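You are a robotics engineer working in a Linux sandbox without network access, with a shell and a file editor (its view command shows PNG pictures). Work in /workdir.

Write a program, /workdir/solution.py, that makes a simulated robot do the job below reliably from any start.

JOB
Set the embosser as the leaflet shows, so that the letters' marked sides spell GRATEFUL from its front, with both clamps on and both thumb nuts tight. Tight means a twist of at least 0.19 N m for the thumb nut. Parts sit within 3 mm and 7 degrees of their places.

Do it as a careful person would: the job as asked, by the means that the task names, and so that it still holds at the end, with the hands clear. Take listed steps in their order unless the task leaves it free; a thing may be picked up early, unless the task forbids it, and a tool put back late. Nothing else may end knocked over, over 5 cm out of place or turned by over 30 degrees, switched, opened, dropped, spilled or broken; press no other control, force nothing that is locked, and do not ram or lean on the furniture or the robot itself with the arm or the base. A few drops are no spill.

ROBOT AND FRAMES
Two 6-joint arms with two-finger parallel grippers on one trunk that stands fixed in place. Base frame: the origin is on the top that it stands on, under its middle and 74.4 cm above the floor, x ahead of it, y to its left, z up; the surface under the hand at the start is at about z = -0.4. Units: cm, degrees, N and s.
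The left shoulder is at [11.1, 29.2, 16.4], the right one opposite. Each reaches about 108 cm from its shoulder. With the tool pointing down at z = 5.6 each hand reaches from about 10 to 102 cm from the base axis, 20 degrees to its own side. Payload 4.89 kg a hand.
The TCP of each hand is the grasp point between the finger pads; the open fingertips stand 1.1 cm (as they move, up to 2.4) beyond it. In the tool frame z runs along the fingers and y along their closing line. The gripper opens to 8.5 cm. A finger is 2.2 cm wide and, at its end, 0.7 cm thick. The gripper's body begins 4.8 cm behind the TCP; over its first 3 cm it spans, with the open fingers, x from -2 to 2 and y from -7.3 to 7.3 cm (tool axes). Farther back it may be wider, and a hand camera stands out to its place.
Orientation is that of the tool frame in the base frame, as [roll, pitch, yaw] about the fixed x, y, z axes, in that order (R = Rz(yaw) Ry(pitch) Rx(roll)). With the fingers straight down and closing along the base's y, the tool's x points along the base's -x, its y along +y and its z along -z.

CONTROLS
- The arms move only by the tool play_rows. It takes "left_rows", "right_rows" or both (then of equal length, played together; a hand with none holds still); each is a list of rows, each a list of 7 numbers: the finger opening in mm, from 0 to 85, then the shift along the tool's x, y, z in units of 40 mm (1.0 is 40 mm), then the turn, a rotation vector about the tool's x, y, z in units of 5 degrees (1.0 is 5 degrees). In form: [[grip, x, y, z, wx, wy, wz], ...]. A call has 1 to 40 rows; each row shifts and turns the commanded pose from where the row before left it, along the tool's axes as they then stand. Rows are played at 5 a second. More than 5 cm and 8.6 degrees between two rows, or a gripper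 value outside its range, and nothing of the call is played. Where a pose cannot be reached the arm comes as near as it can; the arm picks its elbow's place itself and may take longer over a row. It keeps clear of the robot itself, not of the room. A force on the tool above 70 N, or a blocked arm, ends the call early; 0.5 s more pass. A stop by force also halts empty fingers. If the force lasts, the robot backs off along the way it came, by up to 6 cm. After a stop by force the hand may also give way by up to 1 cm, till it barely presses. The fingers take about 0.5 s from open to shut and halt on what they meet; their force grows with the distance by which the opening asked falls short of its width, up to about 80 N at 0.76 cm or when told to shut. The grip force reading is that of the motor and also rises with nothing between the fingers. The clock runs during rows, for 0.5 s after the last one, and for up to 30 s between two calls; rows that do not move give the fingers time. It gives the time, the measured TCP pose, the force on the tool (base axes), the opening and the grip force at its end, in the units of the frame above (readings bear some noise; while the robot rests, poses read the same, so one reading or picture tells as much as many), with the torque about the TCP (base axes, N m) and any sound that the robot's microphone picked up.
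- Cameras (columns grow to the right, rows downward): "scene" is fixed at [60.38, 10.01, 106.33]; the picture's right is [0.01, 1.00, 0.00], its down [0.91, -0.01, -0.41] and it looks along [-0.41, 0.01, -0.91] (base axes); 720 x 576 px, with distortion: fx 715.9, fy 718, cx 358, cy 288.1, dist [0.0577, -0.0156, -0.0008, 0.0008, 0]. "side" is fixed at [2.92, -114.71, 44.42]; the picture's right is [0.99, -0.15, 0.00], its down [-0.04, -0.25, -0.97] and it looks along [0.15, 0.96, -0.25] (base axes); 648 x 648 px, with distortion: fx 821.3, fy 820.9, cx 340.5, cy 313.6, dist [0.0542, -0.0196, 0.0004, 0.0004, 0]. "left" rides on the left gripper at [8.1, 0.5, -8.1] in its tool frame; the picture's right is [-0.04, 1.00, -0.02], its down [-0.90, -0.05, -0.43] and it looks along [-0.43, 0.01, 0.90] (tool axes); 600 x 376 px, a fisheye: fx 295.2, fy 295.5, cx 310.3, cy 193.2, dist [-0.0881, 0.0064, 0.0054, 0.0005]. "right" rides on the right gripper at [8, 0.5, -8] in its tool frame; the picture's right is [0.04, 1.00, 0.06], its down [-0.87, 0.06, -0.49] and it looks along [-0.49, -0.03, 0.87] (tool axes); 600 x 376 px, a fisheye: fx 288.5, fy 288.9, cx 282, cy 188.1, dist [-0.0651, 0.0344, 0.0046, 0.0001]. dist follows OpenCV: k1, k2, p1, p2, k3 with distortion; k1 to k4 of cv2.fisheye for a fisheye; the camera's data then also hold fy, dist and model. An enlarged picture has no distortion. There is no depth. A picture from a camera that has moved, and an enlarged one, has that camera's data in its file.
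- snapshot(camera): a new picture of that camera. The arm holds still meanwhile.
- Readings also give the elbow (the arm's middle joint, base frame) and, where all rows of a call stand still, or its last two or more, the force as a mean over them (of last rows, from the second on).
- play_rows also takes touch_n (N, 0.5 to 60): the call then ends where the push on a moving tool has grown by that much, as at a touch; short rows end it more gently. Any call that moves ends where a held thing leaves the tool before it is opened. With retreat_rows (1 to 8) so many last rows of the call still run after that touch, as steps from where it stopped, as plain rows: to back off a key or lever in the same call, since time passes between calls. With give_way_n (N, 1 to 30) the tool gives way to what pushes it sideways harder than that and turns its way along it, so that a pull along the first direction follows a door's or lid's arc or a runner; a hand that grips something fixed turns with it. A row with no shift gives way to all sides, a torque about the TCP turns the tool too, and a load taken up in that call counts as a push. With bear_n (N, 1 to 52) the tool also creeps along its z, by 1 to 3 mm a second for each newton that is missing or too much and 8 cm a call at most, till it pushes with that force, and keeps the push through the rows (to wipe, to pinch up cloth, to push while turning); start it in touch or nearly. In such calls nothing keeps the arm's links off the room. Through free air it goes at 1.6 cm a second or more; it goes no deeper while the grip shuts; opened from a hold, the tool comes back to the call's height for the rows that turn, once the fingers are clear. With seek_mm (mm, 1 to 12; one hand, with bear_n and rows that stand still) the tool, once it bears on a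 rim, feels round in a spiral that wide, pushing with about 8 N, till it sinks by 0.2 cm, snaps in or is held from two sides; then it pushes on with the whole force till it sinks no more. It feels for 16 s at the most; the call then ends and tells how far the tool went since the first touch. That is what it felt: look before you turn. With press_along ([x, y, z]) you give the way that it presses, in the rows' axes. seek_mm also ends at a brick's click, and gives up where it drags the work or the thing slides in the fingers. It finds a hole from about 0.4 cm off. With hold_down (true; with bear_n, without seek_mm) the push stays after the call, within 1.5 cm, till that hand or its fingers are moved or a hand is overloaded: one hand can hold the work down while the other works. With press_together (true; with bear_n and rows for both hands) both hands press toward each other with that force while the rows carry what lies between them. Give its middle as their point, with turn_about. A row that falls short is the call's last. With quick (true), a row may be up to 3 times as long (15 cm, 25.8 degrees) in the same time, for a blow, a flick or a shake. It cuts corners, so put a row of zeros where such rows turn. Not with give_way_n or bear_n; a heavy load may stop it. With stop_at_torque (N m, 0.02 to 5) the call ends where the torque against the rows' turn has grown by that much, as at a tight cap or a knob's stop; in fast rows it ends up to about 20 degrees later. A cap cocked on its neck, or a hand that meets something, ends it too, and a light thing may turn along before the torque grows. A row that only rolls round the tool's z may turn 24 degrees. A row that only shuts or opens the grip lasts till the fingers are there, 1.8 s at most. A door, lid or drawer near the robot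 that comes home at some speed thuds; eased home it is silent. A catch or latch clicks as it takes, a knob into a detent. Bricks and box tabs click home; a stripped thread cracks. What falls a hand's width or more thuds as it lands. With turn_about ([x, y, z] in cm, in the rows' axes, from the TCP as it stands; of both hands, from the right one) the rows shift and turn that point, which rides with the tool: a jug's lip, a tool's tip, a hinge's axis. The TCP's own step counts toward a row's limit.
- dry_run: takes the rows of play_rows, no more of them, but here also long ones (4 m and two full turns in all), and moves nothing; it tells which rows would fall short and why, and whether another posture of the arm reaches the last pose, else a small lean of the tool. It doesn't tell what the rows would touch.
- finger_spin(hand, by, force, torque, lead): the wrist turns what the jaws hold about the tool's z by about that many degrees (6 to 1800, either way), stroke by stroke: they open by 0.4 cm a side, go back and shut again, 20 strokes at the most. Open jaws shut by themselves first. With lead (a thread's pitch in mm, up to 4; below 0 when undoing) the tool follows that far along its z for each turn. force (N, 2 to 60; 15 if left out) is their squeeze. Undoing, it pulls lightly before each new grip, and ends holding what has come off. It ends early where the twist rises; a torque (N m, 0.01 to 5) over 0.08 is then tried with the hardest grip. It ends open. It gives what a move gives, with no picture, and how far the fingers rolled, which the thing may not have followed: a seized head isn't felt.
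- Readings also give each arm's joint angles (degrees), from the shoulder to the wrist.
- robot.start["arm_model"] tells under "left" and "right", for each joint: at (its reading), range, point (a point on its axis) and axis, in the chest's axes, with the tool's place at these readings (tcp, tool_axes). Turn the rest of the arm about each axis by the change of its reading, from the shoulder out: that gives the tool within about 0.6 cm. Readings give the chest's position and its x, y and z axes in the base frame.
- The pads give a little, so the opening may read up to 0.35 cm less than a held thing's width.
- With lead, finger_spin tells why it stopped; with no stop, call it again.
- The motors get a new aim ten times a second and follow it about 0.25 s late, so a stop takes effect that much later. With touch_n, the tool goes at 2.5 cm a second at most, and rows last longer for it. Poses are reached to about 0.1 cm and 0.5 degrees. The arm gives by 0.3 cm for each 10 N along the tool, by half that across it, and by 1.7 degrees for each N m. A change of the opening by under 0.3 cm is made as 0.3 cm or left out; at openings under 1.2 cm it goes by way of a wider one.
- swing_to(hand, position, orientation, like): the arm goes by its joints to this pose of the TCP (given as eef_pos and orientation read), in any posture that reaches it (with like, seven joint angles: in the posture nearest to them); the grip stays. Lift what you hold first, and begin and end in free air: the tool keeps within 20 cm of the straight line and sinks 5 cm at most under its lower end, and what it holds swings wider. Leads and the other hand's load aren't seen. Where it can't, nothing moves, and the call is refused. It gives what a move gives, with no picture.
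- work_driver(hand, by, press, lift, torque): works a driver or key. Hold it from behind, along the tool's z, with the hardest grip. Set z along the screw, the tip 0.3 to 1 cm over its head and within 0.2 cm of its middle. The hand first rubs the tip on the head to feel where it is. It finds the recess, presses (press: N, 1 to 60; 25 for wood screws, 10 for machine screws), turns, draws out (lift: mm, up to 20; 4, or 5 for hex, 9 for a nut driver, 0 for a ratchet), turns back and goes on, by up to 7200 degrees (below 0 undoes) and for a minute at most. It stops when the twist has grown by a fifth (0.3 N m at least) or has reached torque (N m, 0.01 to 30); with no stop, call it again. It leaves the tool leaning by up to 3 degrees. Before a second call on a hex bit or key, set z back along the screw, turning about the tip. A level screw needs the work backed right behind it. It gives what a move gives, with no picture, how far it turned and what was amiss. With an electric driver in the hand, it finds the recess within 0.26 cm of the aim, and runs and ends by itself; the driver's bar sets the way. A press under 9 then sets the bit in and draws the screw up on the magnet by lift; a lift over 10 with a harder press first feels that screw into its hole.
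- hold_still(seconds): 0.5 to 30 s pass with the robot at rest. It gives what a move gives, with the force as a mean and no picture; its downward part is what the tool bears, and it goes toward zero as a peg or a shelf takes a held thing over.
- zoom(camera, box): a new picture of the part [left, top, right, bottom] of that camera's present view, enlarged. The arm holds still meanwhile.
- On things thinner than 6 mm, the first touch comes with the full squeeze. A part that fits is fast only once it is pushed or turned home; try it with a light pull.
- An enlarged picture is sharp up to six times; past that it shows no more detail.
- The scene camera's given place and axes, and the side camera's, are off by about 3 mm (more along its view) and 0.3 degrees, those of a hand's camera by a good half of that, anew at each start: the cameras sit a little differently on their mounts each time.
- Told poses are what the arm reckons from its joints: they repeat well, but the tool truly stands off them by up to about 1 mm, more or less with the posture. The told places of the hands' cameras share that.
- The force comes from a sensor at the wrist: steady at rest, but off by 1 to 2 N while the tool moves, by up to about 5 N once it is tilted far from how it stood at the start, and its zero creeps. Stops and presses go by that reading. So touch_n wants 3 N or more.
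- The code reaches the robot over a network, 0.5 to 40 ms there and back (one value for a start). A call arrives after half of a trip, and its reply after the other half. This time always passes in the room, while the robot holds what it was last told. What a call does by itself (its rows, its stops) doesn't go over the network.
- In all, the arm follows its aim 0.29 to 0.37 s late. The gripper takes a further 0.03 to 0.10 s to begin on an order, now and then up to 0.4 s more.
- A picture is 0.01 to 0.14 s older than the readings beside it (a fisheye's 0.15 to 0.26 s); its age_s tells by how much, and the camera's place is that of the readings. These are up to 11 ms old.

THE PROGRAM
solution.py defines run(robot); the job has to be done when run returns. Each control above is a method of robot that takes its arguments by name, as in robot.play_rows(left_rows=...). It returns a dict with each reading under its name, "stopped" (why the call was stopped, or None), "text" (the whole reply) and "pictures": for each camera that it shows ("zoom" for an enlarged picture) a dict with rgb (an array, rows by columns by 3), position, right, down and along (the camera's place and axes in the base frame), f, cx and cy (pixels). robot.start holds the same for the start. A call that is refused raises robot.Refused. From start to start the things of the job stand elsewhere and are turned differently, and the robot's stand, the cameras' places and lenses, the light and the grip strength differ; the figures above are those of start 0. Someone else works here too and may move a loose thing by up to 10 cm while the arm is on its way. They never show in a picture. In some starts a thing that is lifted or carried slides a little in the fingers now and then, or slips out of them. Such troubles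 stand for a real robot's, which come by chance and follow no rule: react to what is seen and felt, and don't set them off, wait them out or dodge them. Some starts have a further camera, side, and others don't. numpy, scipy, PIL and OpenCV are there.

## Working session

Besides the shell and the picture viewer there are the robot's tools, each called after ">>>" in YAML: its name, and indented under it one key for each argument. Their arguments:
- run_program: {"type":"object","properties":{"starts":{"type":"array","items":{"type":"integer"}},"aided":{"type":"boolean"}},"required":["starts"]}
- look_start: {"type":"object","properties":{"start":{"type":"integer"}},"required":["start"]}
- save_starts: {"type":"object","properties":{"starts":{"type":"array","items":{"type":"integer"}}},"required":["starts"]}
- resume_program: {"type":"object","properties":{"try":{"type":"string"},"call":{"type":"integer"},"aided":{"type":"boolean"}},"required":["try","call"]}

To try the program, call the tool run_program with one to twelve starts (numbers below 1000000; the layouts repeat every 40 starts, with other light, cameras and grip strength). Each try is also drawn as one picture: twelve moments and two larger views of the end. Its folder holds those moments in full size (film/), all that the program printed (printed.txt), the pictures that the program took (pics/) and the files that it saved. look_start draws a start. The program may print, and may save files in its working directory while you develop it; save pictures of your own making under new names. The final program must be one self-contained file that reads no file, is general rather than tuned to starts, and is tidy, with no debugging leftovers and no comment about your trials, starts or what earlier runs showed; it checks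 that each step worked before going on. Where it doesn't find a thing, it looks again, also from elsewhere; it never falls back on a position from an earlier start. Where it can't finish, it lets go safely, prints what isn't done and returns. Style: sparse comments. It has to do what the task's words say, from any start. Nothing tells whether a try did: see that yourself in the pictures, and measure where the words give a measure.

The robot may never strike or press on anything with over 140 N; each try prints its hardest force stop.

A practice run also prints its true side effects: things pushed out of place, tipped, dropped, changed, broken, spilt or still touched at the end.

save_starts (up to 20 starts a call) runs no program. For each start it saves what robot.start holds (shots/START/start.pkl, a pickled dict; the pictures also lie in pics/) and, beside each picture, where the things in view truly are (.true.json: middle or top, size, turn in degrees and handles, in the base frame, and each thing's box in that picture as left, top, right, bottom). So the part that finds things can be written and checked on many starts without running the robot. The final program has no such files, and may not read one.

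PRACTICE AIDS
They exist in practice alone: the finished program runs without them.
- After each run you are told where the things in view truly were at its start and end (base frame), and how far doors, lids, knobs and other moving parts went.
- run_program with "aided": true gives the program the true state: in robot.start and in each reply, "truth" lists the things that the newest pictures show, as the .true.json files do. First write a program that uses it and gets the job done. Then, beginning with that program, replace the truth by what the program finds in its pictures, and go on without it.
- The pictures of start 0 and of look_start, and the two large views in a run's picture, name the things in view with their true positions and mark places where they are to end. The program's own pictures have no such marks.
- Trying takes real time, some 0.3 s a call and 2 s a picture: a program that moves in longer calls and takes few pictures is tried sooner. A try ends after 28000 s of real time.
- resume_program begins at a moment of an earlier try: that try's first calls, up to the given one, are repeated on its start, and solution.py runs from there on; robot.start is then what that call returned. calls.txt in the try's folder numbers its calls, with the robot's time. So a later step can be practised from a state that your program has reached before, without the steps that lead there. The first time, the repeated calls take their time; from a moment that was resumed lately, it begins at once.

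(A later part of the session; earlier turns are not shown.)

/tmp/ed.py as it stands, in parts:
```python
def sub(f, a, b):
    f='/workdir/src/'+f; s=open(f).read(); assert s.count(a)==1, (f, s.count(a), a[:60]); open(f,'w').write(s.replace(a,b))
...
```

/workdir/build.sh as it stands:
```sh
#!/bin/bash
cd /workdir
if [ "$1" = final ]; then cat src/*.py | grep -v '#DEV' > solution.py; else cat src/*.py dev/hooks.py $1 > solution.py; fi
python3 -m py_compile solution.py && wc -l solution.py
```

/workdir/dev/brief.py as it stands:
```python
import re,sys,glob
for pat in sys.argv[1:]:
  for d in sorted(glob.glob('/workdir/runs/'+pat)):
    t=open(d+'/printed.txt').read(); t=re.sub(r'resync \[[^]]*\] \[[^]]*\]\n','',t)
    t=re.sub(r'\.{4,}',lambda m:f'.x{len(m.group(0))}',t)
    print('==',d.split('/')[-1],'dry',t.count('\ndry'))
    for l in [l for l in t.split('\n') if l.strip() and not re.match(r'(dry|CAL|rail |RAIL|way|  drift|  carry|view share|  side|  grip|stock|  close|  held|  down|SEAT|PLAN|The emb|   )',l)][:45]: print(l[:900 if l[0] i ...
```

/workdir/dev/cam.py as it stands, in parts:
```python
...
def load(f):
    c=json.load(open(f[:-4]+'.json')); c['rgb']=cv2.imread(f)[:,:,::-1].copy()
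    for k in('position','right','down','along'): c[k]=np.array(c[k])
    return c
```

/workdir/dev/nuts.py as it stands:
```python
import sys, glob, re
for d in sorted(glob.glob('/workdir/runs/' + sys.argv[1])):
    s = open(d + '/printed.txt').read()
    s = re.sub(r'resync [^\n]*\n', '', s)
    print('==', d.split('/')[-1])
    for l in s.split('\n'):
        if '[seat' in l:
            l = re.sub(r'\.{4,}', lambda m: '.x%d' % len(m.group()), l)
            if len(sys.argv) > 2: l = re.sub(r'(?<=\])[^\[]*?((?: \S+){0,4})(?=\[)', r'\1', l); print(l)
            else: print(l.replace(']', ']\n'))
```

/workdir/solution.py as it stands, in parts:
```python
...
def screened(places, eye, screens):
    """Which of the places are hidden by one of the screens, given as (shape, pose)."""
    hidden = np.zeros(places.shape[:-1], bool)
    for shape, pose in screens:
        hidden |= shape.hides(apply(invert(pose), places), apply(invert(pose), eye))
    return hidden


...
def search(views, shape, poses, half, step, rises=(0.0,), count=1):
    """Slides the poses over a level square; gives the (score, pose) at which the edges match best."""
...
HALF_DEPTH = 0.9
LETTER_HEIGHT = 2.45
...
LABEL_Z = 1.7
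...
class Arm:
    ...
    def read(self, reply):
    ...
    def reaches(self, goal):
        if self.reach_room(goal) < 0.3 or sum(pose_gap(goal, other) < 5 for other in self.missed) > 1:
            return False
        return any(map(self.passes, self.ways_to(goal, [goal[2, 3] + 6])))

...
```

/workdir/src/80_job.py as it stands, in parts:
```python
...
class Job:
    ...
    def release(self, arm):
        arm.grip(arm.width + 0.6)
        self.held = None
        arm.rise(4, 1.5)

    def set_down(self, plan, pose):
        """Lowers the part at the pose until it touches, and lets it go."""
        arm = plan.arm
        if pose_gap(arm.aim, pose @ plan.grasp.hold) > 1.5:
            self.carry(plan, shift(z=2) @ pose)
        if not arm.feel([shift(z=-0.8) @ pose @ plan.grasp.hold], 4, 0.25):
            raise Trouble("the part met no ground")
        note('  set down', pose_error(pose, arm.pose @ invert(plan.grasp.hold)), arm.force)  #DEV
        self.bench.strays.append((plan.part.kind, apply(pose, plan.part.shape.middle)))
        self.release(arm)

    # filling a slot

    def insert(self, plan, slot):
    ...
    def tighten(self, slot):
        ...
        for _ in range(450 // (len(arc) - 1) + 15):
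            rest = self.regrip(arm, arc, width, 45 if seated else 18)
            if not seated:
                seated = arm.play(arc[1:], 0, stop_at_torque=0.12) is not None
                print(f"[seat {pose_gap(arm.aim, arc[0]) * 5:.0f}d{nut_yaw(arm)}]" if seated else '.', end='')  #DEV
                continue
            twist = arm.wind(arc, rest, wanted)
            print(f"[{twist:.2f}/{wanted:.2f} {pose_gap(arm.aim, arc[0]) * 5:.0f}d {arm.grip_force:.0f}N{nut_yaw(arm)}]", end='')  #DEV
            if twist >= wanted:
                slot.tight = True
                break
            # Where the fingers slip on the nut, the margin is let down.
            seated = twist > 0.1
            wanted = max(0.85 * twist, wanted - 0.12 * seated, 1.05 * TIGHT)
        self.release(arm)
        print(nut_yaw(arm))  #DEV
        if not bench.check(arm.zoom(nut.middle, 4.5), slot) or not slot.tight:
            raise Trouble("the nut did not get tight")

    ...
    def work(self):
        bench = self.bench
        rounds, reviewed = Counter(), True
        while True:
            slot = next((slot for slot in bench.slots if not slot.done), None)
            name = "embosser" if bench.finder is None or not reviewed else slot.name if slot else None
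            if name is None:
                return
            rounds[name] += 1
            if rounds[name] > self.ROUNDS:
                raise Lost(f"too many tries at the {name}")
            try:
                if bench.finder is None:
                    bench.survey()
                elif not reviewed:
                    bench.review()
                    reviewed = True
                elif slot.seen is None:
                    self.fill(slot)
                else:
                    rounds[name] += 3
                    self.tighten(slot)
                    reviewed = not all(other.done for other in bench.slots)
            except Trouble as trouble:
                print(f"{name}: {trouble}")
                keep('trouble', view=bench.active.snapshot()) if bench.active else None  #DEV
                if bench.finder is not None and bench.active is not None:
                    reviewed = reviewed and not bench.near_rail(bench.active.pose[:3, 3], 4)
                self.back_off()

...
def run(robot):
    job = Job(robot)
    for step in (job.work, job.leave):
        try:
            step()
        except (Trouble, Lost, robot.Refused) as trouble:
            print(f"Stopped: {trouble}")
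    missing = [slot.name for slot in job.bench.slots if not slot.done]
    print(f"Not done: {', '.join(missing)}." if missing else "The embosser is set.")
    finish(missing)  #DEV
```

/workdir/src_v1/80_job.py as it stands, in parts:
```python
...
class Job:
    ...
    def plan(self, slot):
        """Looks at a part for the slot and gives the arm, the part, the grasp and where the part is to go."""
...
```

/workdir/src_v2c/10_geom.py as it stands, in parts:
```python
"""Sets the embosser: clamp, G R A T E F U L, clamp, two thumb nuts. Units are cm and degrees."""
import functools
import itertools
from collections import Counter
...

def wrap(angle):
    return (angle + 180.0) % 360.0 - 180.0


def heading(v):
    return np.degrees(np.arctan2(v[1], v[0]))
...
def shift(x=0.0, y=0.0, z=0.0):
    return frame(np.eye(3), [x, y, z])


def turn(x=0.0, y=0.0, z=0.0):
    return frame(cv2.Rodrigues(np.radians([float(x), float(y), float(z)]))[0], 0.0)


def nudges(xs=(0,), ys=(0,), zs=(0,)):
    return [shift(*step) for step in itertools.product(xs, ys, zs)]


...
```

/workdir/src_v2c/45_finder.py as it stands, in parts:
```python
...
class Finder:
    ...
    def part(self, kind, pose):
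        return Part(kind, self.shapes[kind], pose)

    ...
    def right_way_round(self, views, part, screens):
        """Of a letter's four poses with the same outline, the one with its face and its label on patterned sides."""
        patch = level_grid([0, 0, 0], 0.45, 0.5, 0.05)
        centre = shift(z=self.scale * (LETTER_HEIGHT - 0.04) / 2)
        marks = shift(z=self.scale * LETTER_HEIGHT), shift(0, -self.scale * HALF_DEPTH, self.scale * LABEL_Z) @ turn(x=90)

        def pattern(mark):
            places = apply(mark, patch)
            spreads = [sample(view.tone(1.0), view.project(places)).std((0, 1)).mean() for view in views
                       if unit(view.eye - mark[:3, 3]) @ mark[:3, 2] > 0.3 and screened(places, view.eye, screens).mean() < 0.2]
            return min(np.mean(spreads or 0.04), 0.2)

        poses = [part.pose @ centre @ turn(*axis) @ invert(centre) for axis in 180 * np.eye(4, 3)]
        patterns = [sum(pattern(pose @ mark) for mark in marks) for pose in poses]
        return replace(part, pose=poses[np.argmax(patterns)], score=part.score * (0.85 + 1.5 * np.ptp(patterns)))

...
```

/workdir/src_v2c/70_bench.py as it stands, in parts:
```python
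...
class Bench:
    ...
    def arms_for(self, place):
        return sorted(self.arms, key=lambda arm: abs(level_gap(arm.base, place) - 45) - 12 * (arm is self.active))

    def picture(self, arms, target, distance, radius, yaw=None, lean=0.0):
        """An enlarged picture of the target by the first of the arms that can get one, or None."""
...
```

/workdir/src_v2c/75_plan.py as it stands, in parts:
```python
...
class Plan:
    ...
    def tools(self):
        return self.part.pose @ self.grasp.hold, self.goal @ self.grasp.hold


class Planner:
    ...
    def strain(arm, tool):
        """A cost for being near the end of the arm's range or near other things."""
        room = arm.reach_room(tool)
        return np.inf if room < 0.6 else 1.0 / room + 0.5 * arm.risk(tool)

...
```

```bash
cd /workdir; python3 dev/brief.py '037_*' | grep -v -e eased -e '^\.x' -e '^TURN' -e '^ *-\?0\.[0-9][0-9] ' | cut -c1-260; python3 dev/nuts.py '037_*' short | cut -c1-330
```

```text
== 037_start60 dry 0
STOP stopped in row 21 (left hand): the held thing left the tool; the commanded pose is now the measured one [-0.02, -0.05, -0.01, 0.07, 0.02, -0.01] [28.53, -13.54, 9.14] ['time: 265.6']
letter T: the left arm did not get there: stopped in row 21 (left hand): the held thing left the tool; the commanded pose is now the measured one
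lying T 0.15 0.15 0.14 0.14 0.12 0.11 | 0.57/1@29.3,-15.2 0.58/1@29.3,-15.2 0.58/1@29.4,-15.2 0.59/1@29.4,-15.2 0.40/0@29.6,-15.1 0.38/0@29.4,-15.2
lying T 0.14 0.14 0.13 0.13 0.11 0.11 | 0.53/1@29.3,-15.2 0.52/1@29.3,-15.2 0.48/1@29.4,-15.2 0.48/1@29.4,-15.3 0.36/0@29.3,-15.2 0.35/2@29.5,-15.2
FOUND T 0.527 [29.34, -15.18, 2.46] [0.98, 0.02, 0.21] 1.437
spots 17,-11 18,-19 18,-3 40,-9 40,-17 40,-0 18,6 41,-25 14,-26 20,13 41,8 49,-38 14,19 44,-32 finals 24
DETOUR letter T left [2.14, 0.0, 2.7] lean -30.016 47.998 open 0.6 cost 0.726 2.385 [16.94, -10.95, -0.09] [0.0, 0.0, 1.0]
  set down [0.03, 0.04, 0.08, -0.04, -0.02, 0.05] [-0.3, 0.8, 1.5]
== 037_start61 dry 0
== 037_start62 dry 0
== 037_start63 dry 0
== 037_start64 dry 0
== 037_start65 dry 0
letter G: the part is no longer where it was seen
== 037_start66 dry 0
STOP stopped in row 6 (left hand): the held thing left the tool; the commanded pose is now the measured one [0.01, -0.0, -0.04, -0.04, 0.01, 0.02] [23.61, -25.9, 8.64] ['time: 855.3']
right thumb nut: the left arm did not get there: stopped in row 6 (left hand): the held thing left the tool; the commanded pose is now the measured one
== 037_start68 dry 0
== 037_start69 dry 0
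letter R: the part is no longer where it was seen
== 037_start71 dry 0
STOP stopped in row 10 (right hand): the held thing left the tool; the commanded pose is now the measured one [-0.02, -0.02, -0.06, -0.02, -0.06, -0.02] [36.91, -24.45, 9.39] ['time: 63.2']
left clamp: the right arm did not get there: stopped in row 10 (right hand): the held thing left the tool; the commanded pose is now the measured one
left thumb nut: the fingers met something beside the part
== 037_start73 dry 0
STOP stopped in row 10 (left hand): the held thing left the tool; the commanded pose is now the measured one [0.04, -0.02, -0.03, 0.1, 0.02, 0.01] [25.7, -15.63, 9.36] ['time: 269.8']
letter T: the left arm did not get there: stopped in row 10 (left hand): the held thing left the tool; the commanded pose is now the measured one
lying T 0.11 0.11 0.1 0.1 0.1 0.1 | 0.48/1@24.8,-19.1 0.49/1@24.8,-19.1 0.49/0@24.8,-19.0 0.40/1@24.9,-19.2 0.49/0@24.9,-19.0 0.43/1@25.2,-18.9
lying T 0.11 0.11 0.1 0.1 0.1 0.09 | 0.44/1@25.0,-18.8 0.48/1@25.0,-18.7 0.40/0@24.9,-19.0 0.45/0@24.8,-19.1 0.39/1@24.8,-18.7 0.38/1@24.8,-18.7
FOUND T 0.48 [24.98, -18.7, 1.26] [-0.03, -0.97, 0.25] 0.119
spots 22,-8 22,-0 15,-11 44,-17 22,8 15,4 44,-6 44,-25 44,2 51,-18 15,12 14,-19 42,-32 52,-26 finals 24
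DETOUR letter T right [0.0, -1.82, 2.93] lean 45.033 -30.555 open 0.9 cost 0.744 2.843 [15.13, 12.29, -0.02] [0.0, 0.0, 1.0]
  set down [-0.01, -0.03, 0.14, 0.04, 0.04, -0.02] [1.6, -0.6, 1.7]
== 037_start75 dry 66
spots 20,9 20,1 21,-7 14,-10 40,31 39,15 40,39 23,-15 47,35 29,48 42,-23 37,47 21,45 47,43 finals 24
DETOUR letter L right [0.0, -0.15, 2.7] lean 0.0 0.0 open 0.9 cost -0.782 -0.624 [20.16, 9.33, -0.2] [0.0, 0.0, 1.0]
  set down [0.02, 0.06, -0.04, -0.02, 0.0, 0.02] [-1.5, 0.2, 1.3]
== 037_start60
.x27[seat 31d] -0.09 0.39 0.78 0.84[0.67/0.46 20d 70N]
.x27[seat 25d] 0.14 0.37 0.64 0.55[0.52/0.46 20d 71N]
== 037_start61
.x24[seat 63d] 0.10 0.46 0.56 0.65[0.56/0.46 24d 60N]
.x22[seat 26d] 0.31 0.34 0.58 0.90[0.61/0.46 32d 61N]
== 037_start62
.x26[seat 60d] 0.33 0.26 0.20 0.22[0.44/0.46 80d 28N] 0.14 0.22 0.39 0.52[0.38/0.37 28d 28N]
.x26[seat 60d] 0.43 0.34 0.36 0.31[0.42/0.46 80d 30N] 0.38 0.48 0.33[0.40/0.35 12d 30N]
== 037_start63
.x27[seat 48d] 0.23 0.56 0.33 0.72[0.54/0.46 28d 54N]
.x27[seat 41d] 0.31 0.21 0.50 0.66[0.46/0.46 24d 50N]
== 037_start64
.x22[seat 55d] 0.50 0.66 0.42[0.53/0.46 12d 57N]
.x22[seat 56d] 0.26 0.37 0.34 0.75[0.49/0.46 28d 54N]
== 037_start65
.x25[seat 76d] 0.39 0.50 0.46 0.52[0.49/0.46 44d 36N]
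.x25[seat 55d] 0.44 0.40 0.52 0.61[0.51/0.46 20d 37N]
== 037_start66
.x26[seat 54d] 0.29 0.41 0.51 0.59[0.50/0.46 40d 61N]
.x26[seat 55d] 0.23 0.28 0.60 0.66[0.51/0.46 36d 62N]
== 037_start68
.x31[seat 35d] 0.04 0.21 0.38 0.30[0.34/0.46 80d 32N] 0.03 0.17 0.33 0.25[0.32/0.34 80d 31N] 0.11 0.30 0.34 0.28[0.31/0.27 24d 31N]
.x31[seat 41d] 0.08 -0.01 0.14 0.34[0.26/0.46 80d 30N] 0.09 0.04 0.12 0.22[0.28/0.34 80d 30N] 0.13 0.27 0.30 0.26[0.28/0.24 28d 31N]
== 037_start69
.x33[seat 13d] 0.16 0.09 0.00 0.06[0.29/0.46 80d 34N] 0.19 0.12 0.05 0.08[0.26/0.34 80d 35N] 0.06 0.22 0.34 0.32[0.29/0.22 32d 36N]
.x32[seat 75d] 0.12 0.10 -0.02 0.16[0.28/0.46 80d 34N] 0.15 0.10 -0.04 0.16[0.28/0.34 80d 35N] 0.08 0.26 0.29 0.27[0.27/0.24 32d 37N]
== 037_start71
.x24[seat 10d] 0.43 0.38 0.54 0.56[0.49/0.46 44d 29N]
.x24[seat 14d] 0.23 0.41 0.57 0.65[0.54/0.46 44d 30N]
== 037_start73
.x29[seat 52d] -0.12 0.40 0.46 0.81[0.56/0.46 32d 71N]
.x29[seat 44d] 0.27 0.53 0.45 0.66[0.55/0.46 24d 72N]
== 037_start75
.x25[seat 27d] 0.21 0.55 0.59 0.27[0.47/0.46 28d 63N]
.x25[seat 20d] 0.01 0.57 0.69 0.78[0.68/0.46 16d 65N]
```

```bash
cd /workdir && grep -n -B12 -A14 "met something" runs/037_start71/printed.txt | cut -c1-230; grep -n -A14 "left the tool" runs/037_start71/printed.txt | cut -c1-200 | head -30
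```

```text
218-    ease 0.256 [1.7, 2.0, 2.9]
219-    ease 0.256 [-0.8, -0.3, 4.1]
220-    ease 0.256 [-0.9, -0.1, 4.1]
221-  eased [-0.02, 0.02, -0.05]
222-  drift [-0.01, 0.06, -0.02, 0.0, 0.0, 0.04] 0.652
223-SEAT right clamp [-0.04, 0.03, 0.0, -0.05] 0.701 1.0 557.7
224-resync [-0.04, -0.03, -0.02] [-0.2, 0.3, 0.15]
225-resync [-0.05, -0.05, 0.24] [-0.1, 0.2, 0.27]
226-resync [0.03, 0.07, -0.25] [-0.3, -0.0, 0.03]
227-stock [31.22, -38.43] nut:0.96/0.66 nut:0.96/0.61 | 
228-PLAN left thumb nut left [0.0, 0.0, 2.68] lean 0.0 0.0 open 0.9 cost 0.374 0.483 [31.6, 5.09, 1.9] [0.0, 0.0, 1.0]
229-  close nut [-0.0, 0.07, 0.1, 0.0, 0.0, -0.0] z 0.534 0.917 0.984
230:left thumb nut: the fingers met something beside the part
231-resync [0.02, -0.09, -0.01] [-0.3, 0.1, -0.18]
232-stock [28.29, -27.42] nut:0.93/0.65 nut:0.95/0.71 | 
233-resync [0.01, 0.01, 0.02] [0.2, -0.2, 0.27]
234-stock [31.12, -38.41] nut:0.95/0.65 nut:0.96/0.62 | 
235-PLAN left thumb nut left [0.0, 0.0, 2.68] lean 0.0 0.0 open 0.9 cost 0.417 0.628 [31.6, 5.09, 1.9] [0.0, 0.0, 1.0]
236-resync [0.04, 0.01, 0.0] [0.1, 0.2, -0.3]
237-  close nut [-0.0, 0.15, 0.11, 0.0, 0.0, -0.0] z 0.537 0.859 0.987
238-  grip [31.17, -38.32, 0.39] -0.006 2.55 2.556 [-0.9, -0.1, -0.2] 30.8
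239-  carry top 4.5
240-  held [-0.03, -0.01, -0.01, -0.47, 0.24, -0.0] 0.921 0.16 2.55
241-  drift [0.03, 0.0, -0.01, 0.0, 0.0, -0.07] 0.76
242-resync [-0.0, 0.08, 0.04] [0.15, -0.4, 0.18]
243-  down [0.01, 0.04, 1.44] [1.1, 0.5, 0.5]
244-    ease 1.151 [1.2, 0.3, 0.6]
15:STOP stopped in row 10 (right hand): the held thing left the tool; the commanded pose is now the measured one [-0.02, -0.02, -0.06, -0.02, -0.06, -0.02] [36.91, -24.45, 9.39] ['time: 63.2']
16:left clamp: the right arm did not get there: stopped in row 10 (right hand): the held thing left the tool; the commanded pose is now the measured one
17-resync [0.02, 0.09, -0.04] [0.4, -0.1, -0.0]
18-stock [37.24, -27.43] T:0.97/0.56 clamp:0.90/0.56 clamp:0.81/0.71 nut:0.94/0.47 nut:0.94/0.49 | 
19-stock [37.6, -27.32] T:0.97/0.57 clamp:0.87/0.57 clamp:0.73/0.70 nut:0.93/0.49 nut:0.94/0.46 | 
20-PLAN left clamp right [3.23, 0.0, 3.57] lean 0.0 0.0 open 0.9 cost 0.008 0.155 [31.6, 5.09, 0.91] [0.0, 0.0, 1.0]
21-  close clamp [-0.11, 0.02, -0.19, 0.0, 0.0, -0.03] z 0.238 0.804 0.963
22-  grip [37.58, -27.32, 0.86] 105.029 1.79 1.784 [0.1, 0.0, 0.3] 30.5
23-  carry top 4.5
24-  held [0.03, 0.01, -0.09, 0.12, -1.03, -0.25] 0.844 0.924 1.79
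25-  drift [0.07, -0.05, 0.0, 0.0, 0.0, 0.07] 0.681
26-  down [0.0, -0.01, 2.39] [0.1, 0.3, 0.9]
27-    ease 2.531 [0.4, 0.0, 0.4]
28-    ease 2.481 [0.3, 0.3, 0.3]
29-    ease 2.371 [0.4, 0.3, 0.4]
30-    ease 2.241 [0.1, 0.7, 1.0]
```

View /workdir/runs/037_start71/film.png

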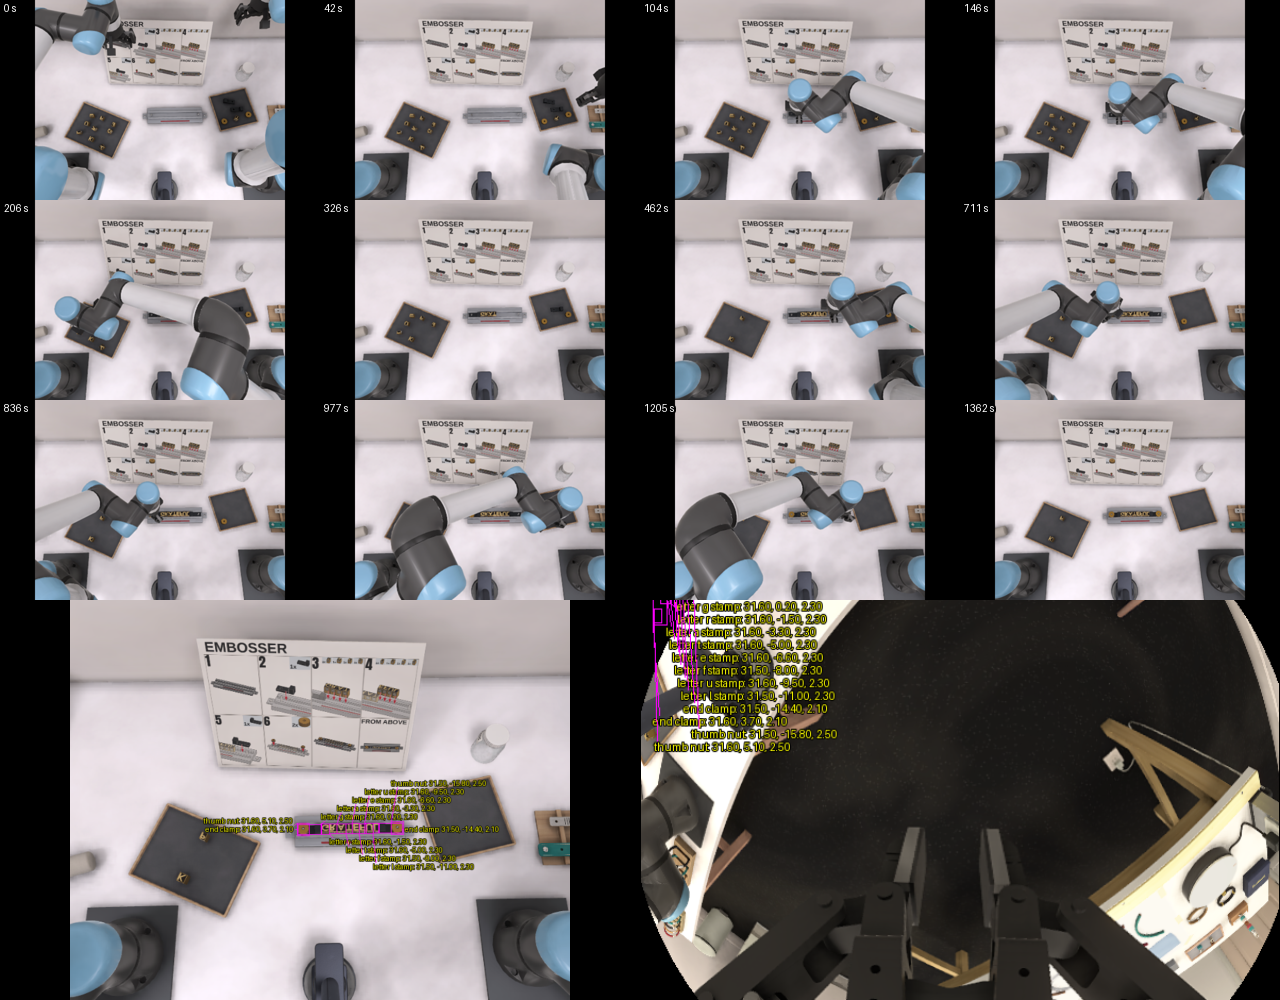

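```bash
cd /workdir && python3 - <<'EOF'
import glob, re, numpy as np, collections
E = collections.defaultdict(list)
for d in sorted(glob.glob('runs/03[57]_*')):
    last = {}
    for m in re.finditer(r'SEAT (.*?) \[(.*?)\] (\S+) (\S+)', open(d + '/printed.txt').read()):
        last[m[1]] = [float(x) for x in m[2].split(',')] + [float(m[3]), float(m[4])]
    for k, v in last.items(): E[k].append(v)
for k, v in E.items():
    v = np.array(v); print(f'{k:16s}', len(v), 'x', v[:, 0].min(), v[:, 0].mean().round(2), v[:, 0].max(), ' y', np.abs(v[:, 1]).max(), ' z', v[:, 2].min(), v[:, 2].max(), ' yaw', np.abs(v[:, 3]).max(), 'score', v[:, 4].min(), v[:, 5].min())
EOF
./build.sh final; awk 'length > 120 {print FILENAME": "FNR": "length}' solution.py; python3 -m pyflakes solution.py 2>&1 | head; grep -n -E "note\(|keep\(|finish\(|nut_yaw|truth|open\(|pickle" solution.py; grep -n "#" solution.py | grep -v -- "------"
```

```text
left clamp       24 x -0.07 -0.01 0.04  y 0.09  z 0.0 0.0  yaw 1.65 score 0.721 1.0
letter G         24 x -0.17 -0.11 -0.04  y 0.07  z 0.0 0.0  yaw 1.0 score 0.721 0.932
letter R         24 x -0.18 -0.08 0.02  y 0.07  z 0.0 0.0  yaw 1.22 score 0.734 0.916
letter A         24 x -0.17 -0.1 -0.02  y 0.09  z 0.0 0.0  yaw 1.66 score 0.678 0.95
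letter T         24 x -0.19 -0.11 0.02  y 0.1  z 0.0 0.0  yaw 1.67 score 0.689 0.942
letter E         24 x -0.22 -0.13 -0.05  y 0.1  z 0.0 0.0  yaw 1.93 score 0.703 0.809
letter F         24 x -0.2 -0.1 0.01  y 0.1  z 0.0 0.0  yaw 1.59 score 0.71 0.771
letter U         24 x -0.18 -0.08 0.02  y 0.06  z 0.0 0.0  yaw 0.92 score 0.728 0.868
letter L         24 x -0.13 -0.07 -0.0  y 0.07  z 0.0 0.0  yaw 0.77 score 0.725 0.95
right clamp      24 x -0.07 0.04 0.14  y 0.11  z 0.0 0.0  yaw 1.37 score 0.674 1.0
left thumb nut   24 x -0.07 -0.01 0.04  y 0.04  z -0.23 0.08  yaw 0.0 score 0.685 1.0
right thumb nut  24 x -0.03 0.01 0.03  y 0.05  z -0.28 0.08  yaw 0.0 score 0.646 1.0
1924 solution.py
solution.py: 697: 122
solution.py: 702: 128
solution.py: 715: 122
solution.py: 1432: 121
solution.py: 1600: 127
solution.py: 1721: 127
python3.13: No module named pyflakes
397:# Sizes are nominal; one scale, measured on the rail, applies to all of them.
398:# Rail: x runs to the right as seen from the front, z = 0 is the channel's floor.
399:# Letter: the marked side and the top of the glyph face -y. Clamp: the hole is at the origin, the block at +x.
402:TIGHT = 0.19    # N m
405:GLYPHS = {  # outlines in tenths of a millimetre, with the metal on their left; a slash starts a hole
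536:    # A larger rail farther off looks the same in one view; the way between the two views settles its size.
551:    inspected: bool = False     # measured from several sides
658:        # The glyph's flanks may look as bright as its top or as dark as its ground.
722:        for part in parts:      # the views disagree a little, so each scores the part on its own
789:    FOLD_LIMIT = 15.9   # least distance from shoulder to wrist
791:    HIGH = 38.0         # above everything on the bench
792:    # Bearings and radii of the way to the parking place. It leads inward, so that the low shoulder swings behind.
810:        self.came = [self.pose]     # the last way's waypoints, from its end back
811:        self.missed = []            # goals that it failed to get to
837:    # kinematics
895:    # paths
968:    # moves
1061:    # camera
1099:    hold: np.ndarray    # the tool's pose in the part's frame
1165:    ROW, JAR, LEAFLET = 4.5, 11.0, 27.0     # heights allowed for the work, for small things and for wide ones
1225:    seen: np.ndarray = None     # the pose, in the rail's frame, of the part that was seen in it
1249:    FIELD = 12.0    # half the side of the square that one wide picture covers
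1256:        self.strays = []    # (kind, place) of parts that went missing there
1257:        self.bumps = []     # points at which the fingers met something unseen
1295:    # taking pictures
1333:    # the rail
1395:    # the loose parts
1524:    goal: np.ndarray    # where the part is to go
1526:    sequel: "Plan" = None   # how it could go on from there
1670:    ROUNDS = 14     # tries at one slot, regrasps included
1675:        self.held = None    # the plan of the part that was taken up and not yet let go
1677:    # taking and leaving
1724:            # One picture tells the distance poorly. Along the line of sight, prefer a slide that is mostly downward.
1749:    # filling a slot
1755:        # A part comes down a little to the right of the row; a clamp moves over as soon as it is beside the row.
1819:    # tightening
1843:            # Where the fingers slip on the nut, the margin is let down.
1864:    # the whole
```

```bash
cd /workdir && ls start0 start0/pics shots | head -40; python3 - <<'EOF'
import json, glob
f = sorted(glob.glob('/workdir/shots/0/pics/*scene*.true.json') + glob.glob('/workdir/shots/0/*scene*.true.json'))
print(f)
T = json.load(open(f[0]))
print(T.keys() if isinstance(T, dict) else len(T))
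s = json.dumps(T)
print(s[:1500])
EOF
```

```text
shots:
0
1
10
11
12
13
14
15
16
17
18
19
2
20
21
22
23
24
25
26
27
28
29
3
30
31
32
33
34
35
36
37
38
39
4
5
6
7
8
['/workdir/shots/0/pics/000_scene.true.json']
dict_keys(['time_s', 'things'])
{"time_s": 0.0, "things": [{"name": "letter g stamp", "centre": [28.4, 28.1, 1.5], "size": [1.9, 1.9, 2.7], "yaw": 37.0, "tilt": 0, "foot_top_z": [0.1, 2.8], "box": [463, 361, 482, 382]}, {"name": "letter r stamp", "centre": [28.0, 32.2, 1.5], "size": [1.7, 1.9, 2.7], "yaw": -174.0, "tilt": 0, "foot_top_z": [0.1, 2.8], "box": [491, 360, 508, 376]}, {"name": "letter a stamp", "centre": [22.9, 25.7, 1.5], "size": [2.0, 1.9, 2.7], "yaw": -2.0, "tilt": 0, "foot_top_z": [0.1, 2.8], "box": [447, 328, 462, 345]}, {"name": "letter t stamp", "centre": [13.0, -18.8, 1.4], "size": [1.6, 1.9, 2.7], "yaw": 55.0, "tilt": 0, "foot_top_z": [0.1, 2.8], "box": [164, 273, 182, 293]}, {"name": "letter e stamp", "centre": [31.6, 39.4, 1.5], "size": [1.5, 1.9, 2.7], "yaw": -31.0, "tilt": 0, "foot_top_z": [0.1, 2.8], "box": [541, 381, 560, 399]}, {"name": "letter f stamp", "centre": [32.4, 29.0, 1.5], "size": [1.4, 1.9, 2.7], "yaw": -134.0, "tilt": 0, "foot_top_z": [0.1, 2.8], "box": [473, 387, 490, 406]}, {"name": "letter u stamp", "centre": [25.4, 38.4, 1.5], "size": [1.8, 1.9, 2.7], "yaw": 156.0, "tilt": 0, "foot_top_z": [0.1, 2.8], "box": [529, 342, 548, 361]}, {"name": "letter l stamp", "centre": [21.3, 37.5, 1.5], "size": [1.3, 1.9, 2.7], "yaw": 178.0, "tilt": 0, "foot_top_z": [0.1, 2.8], "box": [522, 320, 537, 333]}, {"name": "end clamp", "centre": [17.8, -17.9, 1.2], "size": [5.4, 1.9, 2.3], "yaw": -108.0, "tilt": 0, "foot_top_z": [0.1, 2.4], "box": [157, 299, 196, 323]}, {"name": "end clam
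```

```bash
cd /workdir && for n in 697 702 715 1432 1600 1721; do sed -n "$((n-1)),$((n+1))p" solution.py; echo ---; done; python3 - <<'EOF'
import ast, collections
src = open('/workdir/solution.py').read(); t = ast.parse(src)
loads = collections.Counter(); stores = collections.Counter()
for n in ast.walk(t):
    if isinstance(n, ast.Name): (loads if isinstance(n.ctx, ast.Load) else stores)[n.id] += 1
    elif isinstance(n, ast.Attribute): (loads if isinstance(n.ctx, ast.Load) else stores)[n.attr] += 1
    elif isinstance(n, (ast.FunctionDef, ast.ClassDef)): stores[n.name] += 1
    elif isinstance(n, ast.alias): stores[n.asname or n.name] += 1
print('unused', [k for k in stores if not loads[k]])
for f in ast.walk(t):
    if isinstance(f, ast.FunctionDef):
        L = {n.id for n in ast.walk(f) if isinstance(n, ast.Name) and isinstance(n.ctx, ast.Load)}
        S = {n.id for n in ast.walk(f) if isinstance(n, ast.Name) and isinstance(n.ctx, ast.Store)} | {a.arg for a in f.args.args}
        u = S - L - {'_'}
        if u: print(f.name, u)
import builtins
names = {n.id for n in ast.walk(t) if isinstance(n, ast.Name) and isinstance(n.ctx, ast.Load)}
args = {a.arg for a in ast.walk(t) if isinstance(a, ast.arg)} | {h.name for h in ast.walk(t) if isinstance(h, ast.ExceptHandler)}
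print('undefined', names - set(stores) - args - set(dir(builtins)))
EOF
```

```text
        centre = shift(z=self.scale * (LETTER_HEIGHT - 0.04) / 2)
        marks = shift(z=self.scale * LETTER_HEIGHT), shift(0, -self.scale * HALF_DEPTH, self.scale * LABEL_Z) @ turn(x=90)

---
            spreads = [sample(view.tone(1.0), view.project(places)).std((0, 1)).mean() for view in views
                       if unit(view.eye - mark[:3, 3]) @ mark[:3, 2] > 0.3 and screened(places, view.eye, screens).mean() < 0.2]
            return min(np.mean(spreads or 0.04), 0.2)
---
            poses = [resting(shape, rest, floor, yaw) for yaw in range(0, 360, 6 if kind == "clamp" else 10)]
            found = [(score, self.part(kind, pose)) for score, pose in search(views, shape, poses, half, 0.12, rises, 30)]
            guesses += [(score, part) for score, part in found if not part.overlaps(known)
---
        target = np.array([*place[:2], self.table + 2])
        view = self.picture(sorted(self.arms_for(place), key=lambda other: other is not arm), target, 44, self.FIELD + 1)
        if view is not None:
---
                  for grasp, goal in self.to_slot(model, slot, lean, np.zeros((0, 3)))[:2] for arm in bench.arms]
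        finals = [plan for plan in finals if self.strain(plan.arm, plan.tools[1]) < np.inf and plan.arm.reaches(plan.tools[1])]
        plans = []
---
            if seen.score < 0.75:
                changes = [step @ turn(y=tilt) for step in nudges(2 * slides, zs=(-1, -0.5, 0)) for tilt in range(-24, 25, 12)]
                slid = part.fitted([view], changes, spread, screens, axes)
---
unused ['wrap', '__init__', '_']
undefined set()
```

```bash
cd /workdir && python3 - <<'EOF'
exec(open('/workdir/dev/ed.py').read())
sub('10_geom.py', '''def wrap(angle):
    return (angle + 180.0) % 360.0 - 180.0


''', '')
sub('10_geom.py', 'import functools\n', 'import contextlib\nimport functools\n')
sub('45_finder.py', '''        marks = shift(z=self.scale * LETTER_HEIGHT), shift(0, -self.scale * HALF_DEPTH, self.scale * LABEL_Z) @ turn(x=90)
''', '''        face = shift(z=self.scale * LETTER_HEIGHT)
        label = shift(0, -self.scale * HALF_DEPTH, self.scale * LABEL_Z) @ turn(x=90)
''')
sub('45_finder.py', '''> 0.3 and screened(places, view.eye, screens).mean() < 0.2]''', '''> 0.3
                       and screened(places, view.eye, screens).mean() < 0.2]''')
sub('45_finder.py', '''[sum(pattern(pose @ mark) for mark in marks) for pose in poses]''', '''[pattern(pose @ face) + pattern(pose @ label) for pose in poses]''')
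sub('45_finder.py', '''            found = [(score, self.part(kind, pose)) for score, pose in search(views, shape, poses, half, 0.12, rises, 30)]
''', '''            found = [(score, self.part(kind, pose))
                     for score, pose in search(views, shape, poses, half, 0.12, rises, 30)]
''')
sub('70_bench.py', '''        view = self.picture(sorted(self.arms_for(place), key=lambda other: other is not arm), target, 44, self.FIELD + 1)
''', '''        arms = sorted(self.arms_for(place), key=lambda other: other is not arm)
        view = self.picture(arms, target, 44, self.FIELD + 1)
''')
sub('75_plan.py', '''        finals = [plan for plan in finals if self.strain(plan.arm, plan.tools[1]) < np.inf and plan.arm.reaches(plan.tools[1])]
''', '''        finals = [plan for plan in finals
                  if self.strain(plan.arm, plan.tools[1]) < np.inf and plan.arm.reaches(plan.tools[1])]
''')
sub('80_job.py', '''for step in nudges(2 * slides, zs=(-1, -0.5, 0)) for tilt in range(-24, 25, 12)]''', '''for step in nudges(2 * slides, zs=(-1, -0.5, 0))
                           for tilt in range(-24, 25, 12)]''')
sub('80_job.py', '''            self.release(arm)
        elif arm is not None and bench.finder is not None and arm.pose[2, 3] < bench.table + 8:
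            self.release(arm)
''', '''        elif arm is None or bench.finder is None or arm.pose[2, 3] > bench.table + 8:
            return
        with contextlib.suppress(Trouble):
            self.release(arm)
''')
sub('80_job.py', '''            except Trouble as trouble:
                print(f"{name}: {trouble}")''', '''            except (Trouble, bench.robot.Refused) as trouble:
                print(f"{name}: {trouble}")''')
sub('80_job.py', '''        except (Trouble, Lost, robot.Refused) as trouble:
            print(f"Stopped: {trouble}")''', '''        except Exception as trouble:
            print(f"Stopped: {trouble!r}")''')
sub('80_job.py', '''            if twist >= wanted:
                slot.tight = True
''', '''            if twist >= wanted:
                print(f"{slot.name}: tight at {twist:.2f} N m")
                slot.tight = True
''')
EOF
./build.sh final; awk 'length > 120 {print FILENAME": "FNR": "length}' solution.py; sed -n '/    # tightening/,$p' solution.py
```

```text
1929 solution.py
    # tightening

    def tighten(self, slot):
        bench = self.bench
        arm, arc = self.planner.stroke(slot)
        nut = bench.finder.part("nut", bench.rail @ slot.seen)
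        width = 2 * NUT_RADIUS * bench.scale
        arm.opening = width + 0.6
        arm.go(shift(z=3) @ arc[0], bench.table + (10 if level_gap(arm.pose[:3, 3], nut.middle) < 6 else 25))
        screens = bench.screens(arm, nut.middle) + [(nut.shape, nut.pose)]
        drift = bench.drift(arm.zoom(nut.middle, 4.5), slot, screens)
        arc = [drift @ pose for pose in arc]
        if arm.feel(arc[:1], 5):
            raise Trouble("the fingers met something beside the nut")
        seated, wanted = False, 2.4 * TIGHT
        for _ in range(450 // (len(arc) - 1) + 15):
            rest = self.regrip(arm, arc, width, 45 if seated else 18)
            if not seated:
                seated = arm.play(arc[1:], 0, stop_at_torque=0.12) is not None
                continue
            twist = arm.wind(arc, rest, wanted)
            if twist >= wanted:
                print(f"{slot.name}: tight at {twist:.2f} N m")
                slot.tight = True
                break
            # Where the fingers slip on the nut, the margin is let down.
            seated = twist > 0.1
            wanted = max(0.85 * twist, wanted - 0.12 * seated, 1.05 * TIGHT)
        self.release(arm)
        if not bench.check(arm.zoom(nut.middle, 4.5), slot) or not slot.tight:
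            raise Trouble("the nut did not get tight")

    @staticmethod
    def regrip(arm, arc, width, force):
        """Grips the nut anew at the arc's beginning; gives the twist that was read with open fingers."""
        arm.grip(width + 0.6)
        arm.play([pose for pose in arc[::-1] if pose_gap(pose, arc[0]) < pose_gap(arm.aim, arc[0]) - 0.3] or arc[:1], 2)
        arm.settle()
        if level_gap(arm.aim[:3, 3], arc[0][:3, 3]) > 0.05:
            arm.move(arc[0])
        rest = arm.twist
        arm.squeeze(width, force)
        if arm.width < width - 0.3:
            raise Trouble("the nut is not between the fingers")
        return rest

    # the whole

    def back_off(self):
        """After a step that failed: puts back what is held, or notes where it fell, and lifts the hand."""
        bench, arm, plan = self.bench, self.bench.active, self.held
        if plan is not None and arm.holding:
            try:
                self.set_down(plan, plan.part.pose)
            except Trouble:
                if arm.holding:
                    arm.feel([shift(z=bench.table + 2 - arm.aim[2, 3]) @ arm.aim], 4)
        if self.held is not None:
            behind = plan.part.middle - arm.pose[:3, 3]
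            bench.strays.append((plan.part.kind, arm.pose[:3, 3] + behind * min(3.0 / np.hypot(*behind[:2] + 1e-6), 1)))
        elif arm is None or bench.finder is None or arm.pose[2, 3] > bench.table + 8:
            return
        with contextlib.suppress(Trouble):
            self.release(arm)

    def work(self):
        bench = self.bench
        rounds, reviewed = Counter(), True
        while True:
            slot = next((slot for slot in bench.slots if not slot.done), None)
            name = "embosser" if bench.finder is None or not reviewed else slot.name if slot else None
            if name is None:
                return
            rounds[name] += 1
            if rounds[name] > self.ROUNDS:
                raise Lost(f"too many tries at the {name}")
            try:
                if bench.finder is None:
                    bench.survey()
                elif not reviewed:
                    bench.review()
                    reviewed = True
                elif slot.seen is None:
                    self.fill(slot)
                else:
                    rounds[name] += 3
                    self.tighten(slot)
                    reviewed = not all(other.done for other in bench.slots)
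            except (Trouble, bench.robot.Refused) as trouble:
                print(f"{name}: {trouble}")
                if bench.finder is not None and bench.active is not None:
                    reviewed = reviewed and not bench.near_rail(bench.active.pose[:3, 3], 4)
                self.back_off()

    def leave(self):
        self.back_off()
        self.bench.use(None)


def run(robot):
    job = Job(robot)
    for step in (job.work, job.leave):
        try:
            step()
        except Exception as trouble:
            print(f"Stopped: {trouble!r}")
    missing = [slot.name for slot in job.bench.slots if not slot.done]
    print(f"Not done: {', '.join(missing)}." if missing else "The embosser is set.")
```

```bash
cd /workdir && cp solution.py /tmp/final_a.py && cp -r src src_v3 && md5sum solution.py && ls runs | sed 's/.*start//' | sort -nu | tr '\n' ' '
```

```text
24312fb0b1ee616a064f582f0c025b39  solution.py
0 1 2 3 4 5 6 7 8 12 16 17 18 27 30 32 34 35 37 38 40 41 44 47 48 49 50 51 53 54 55 56 59 60 61 62 63 64 65 66 68 69 70 71 73 75 78 
```

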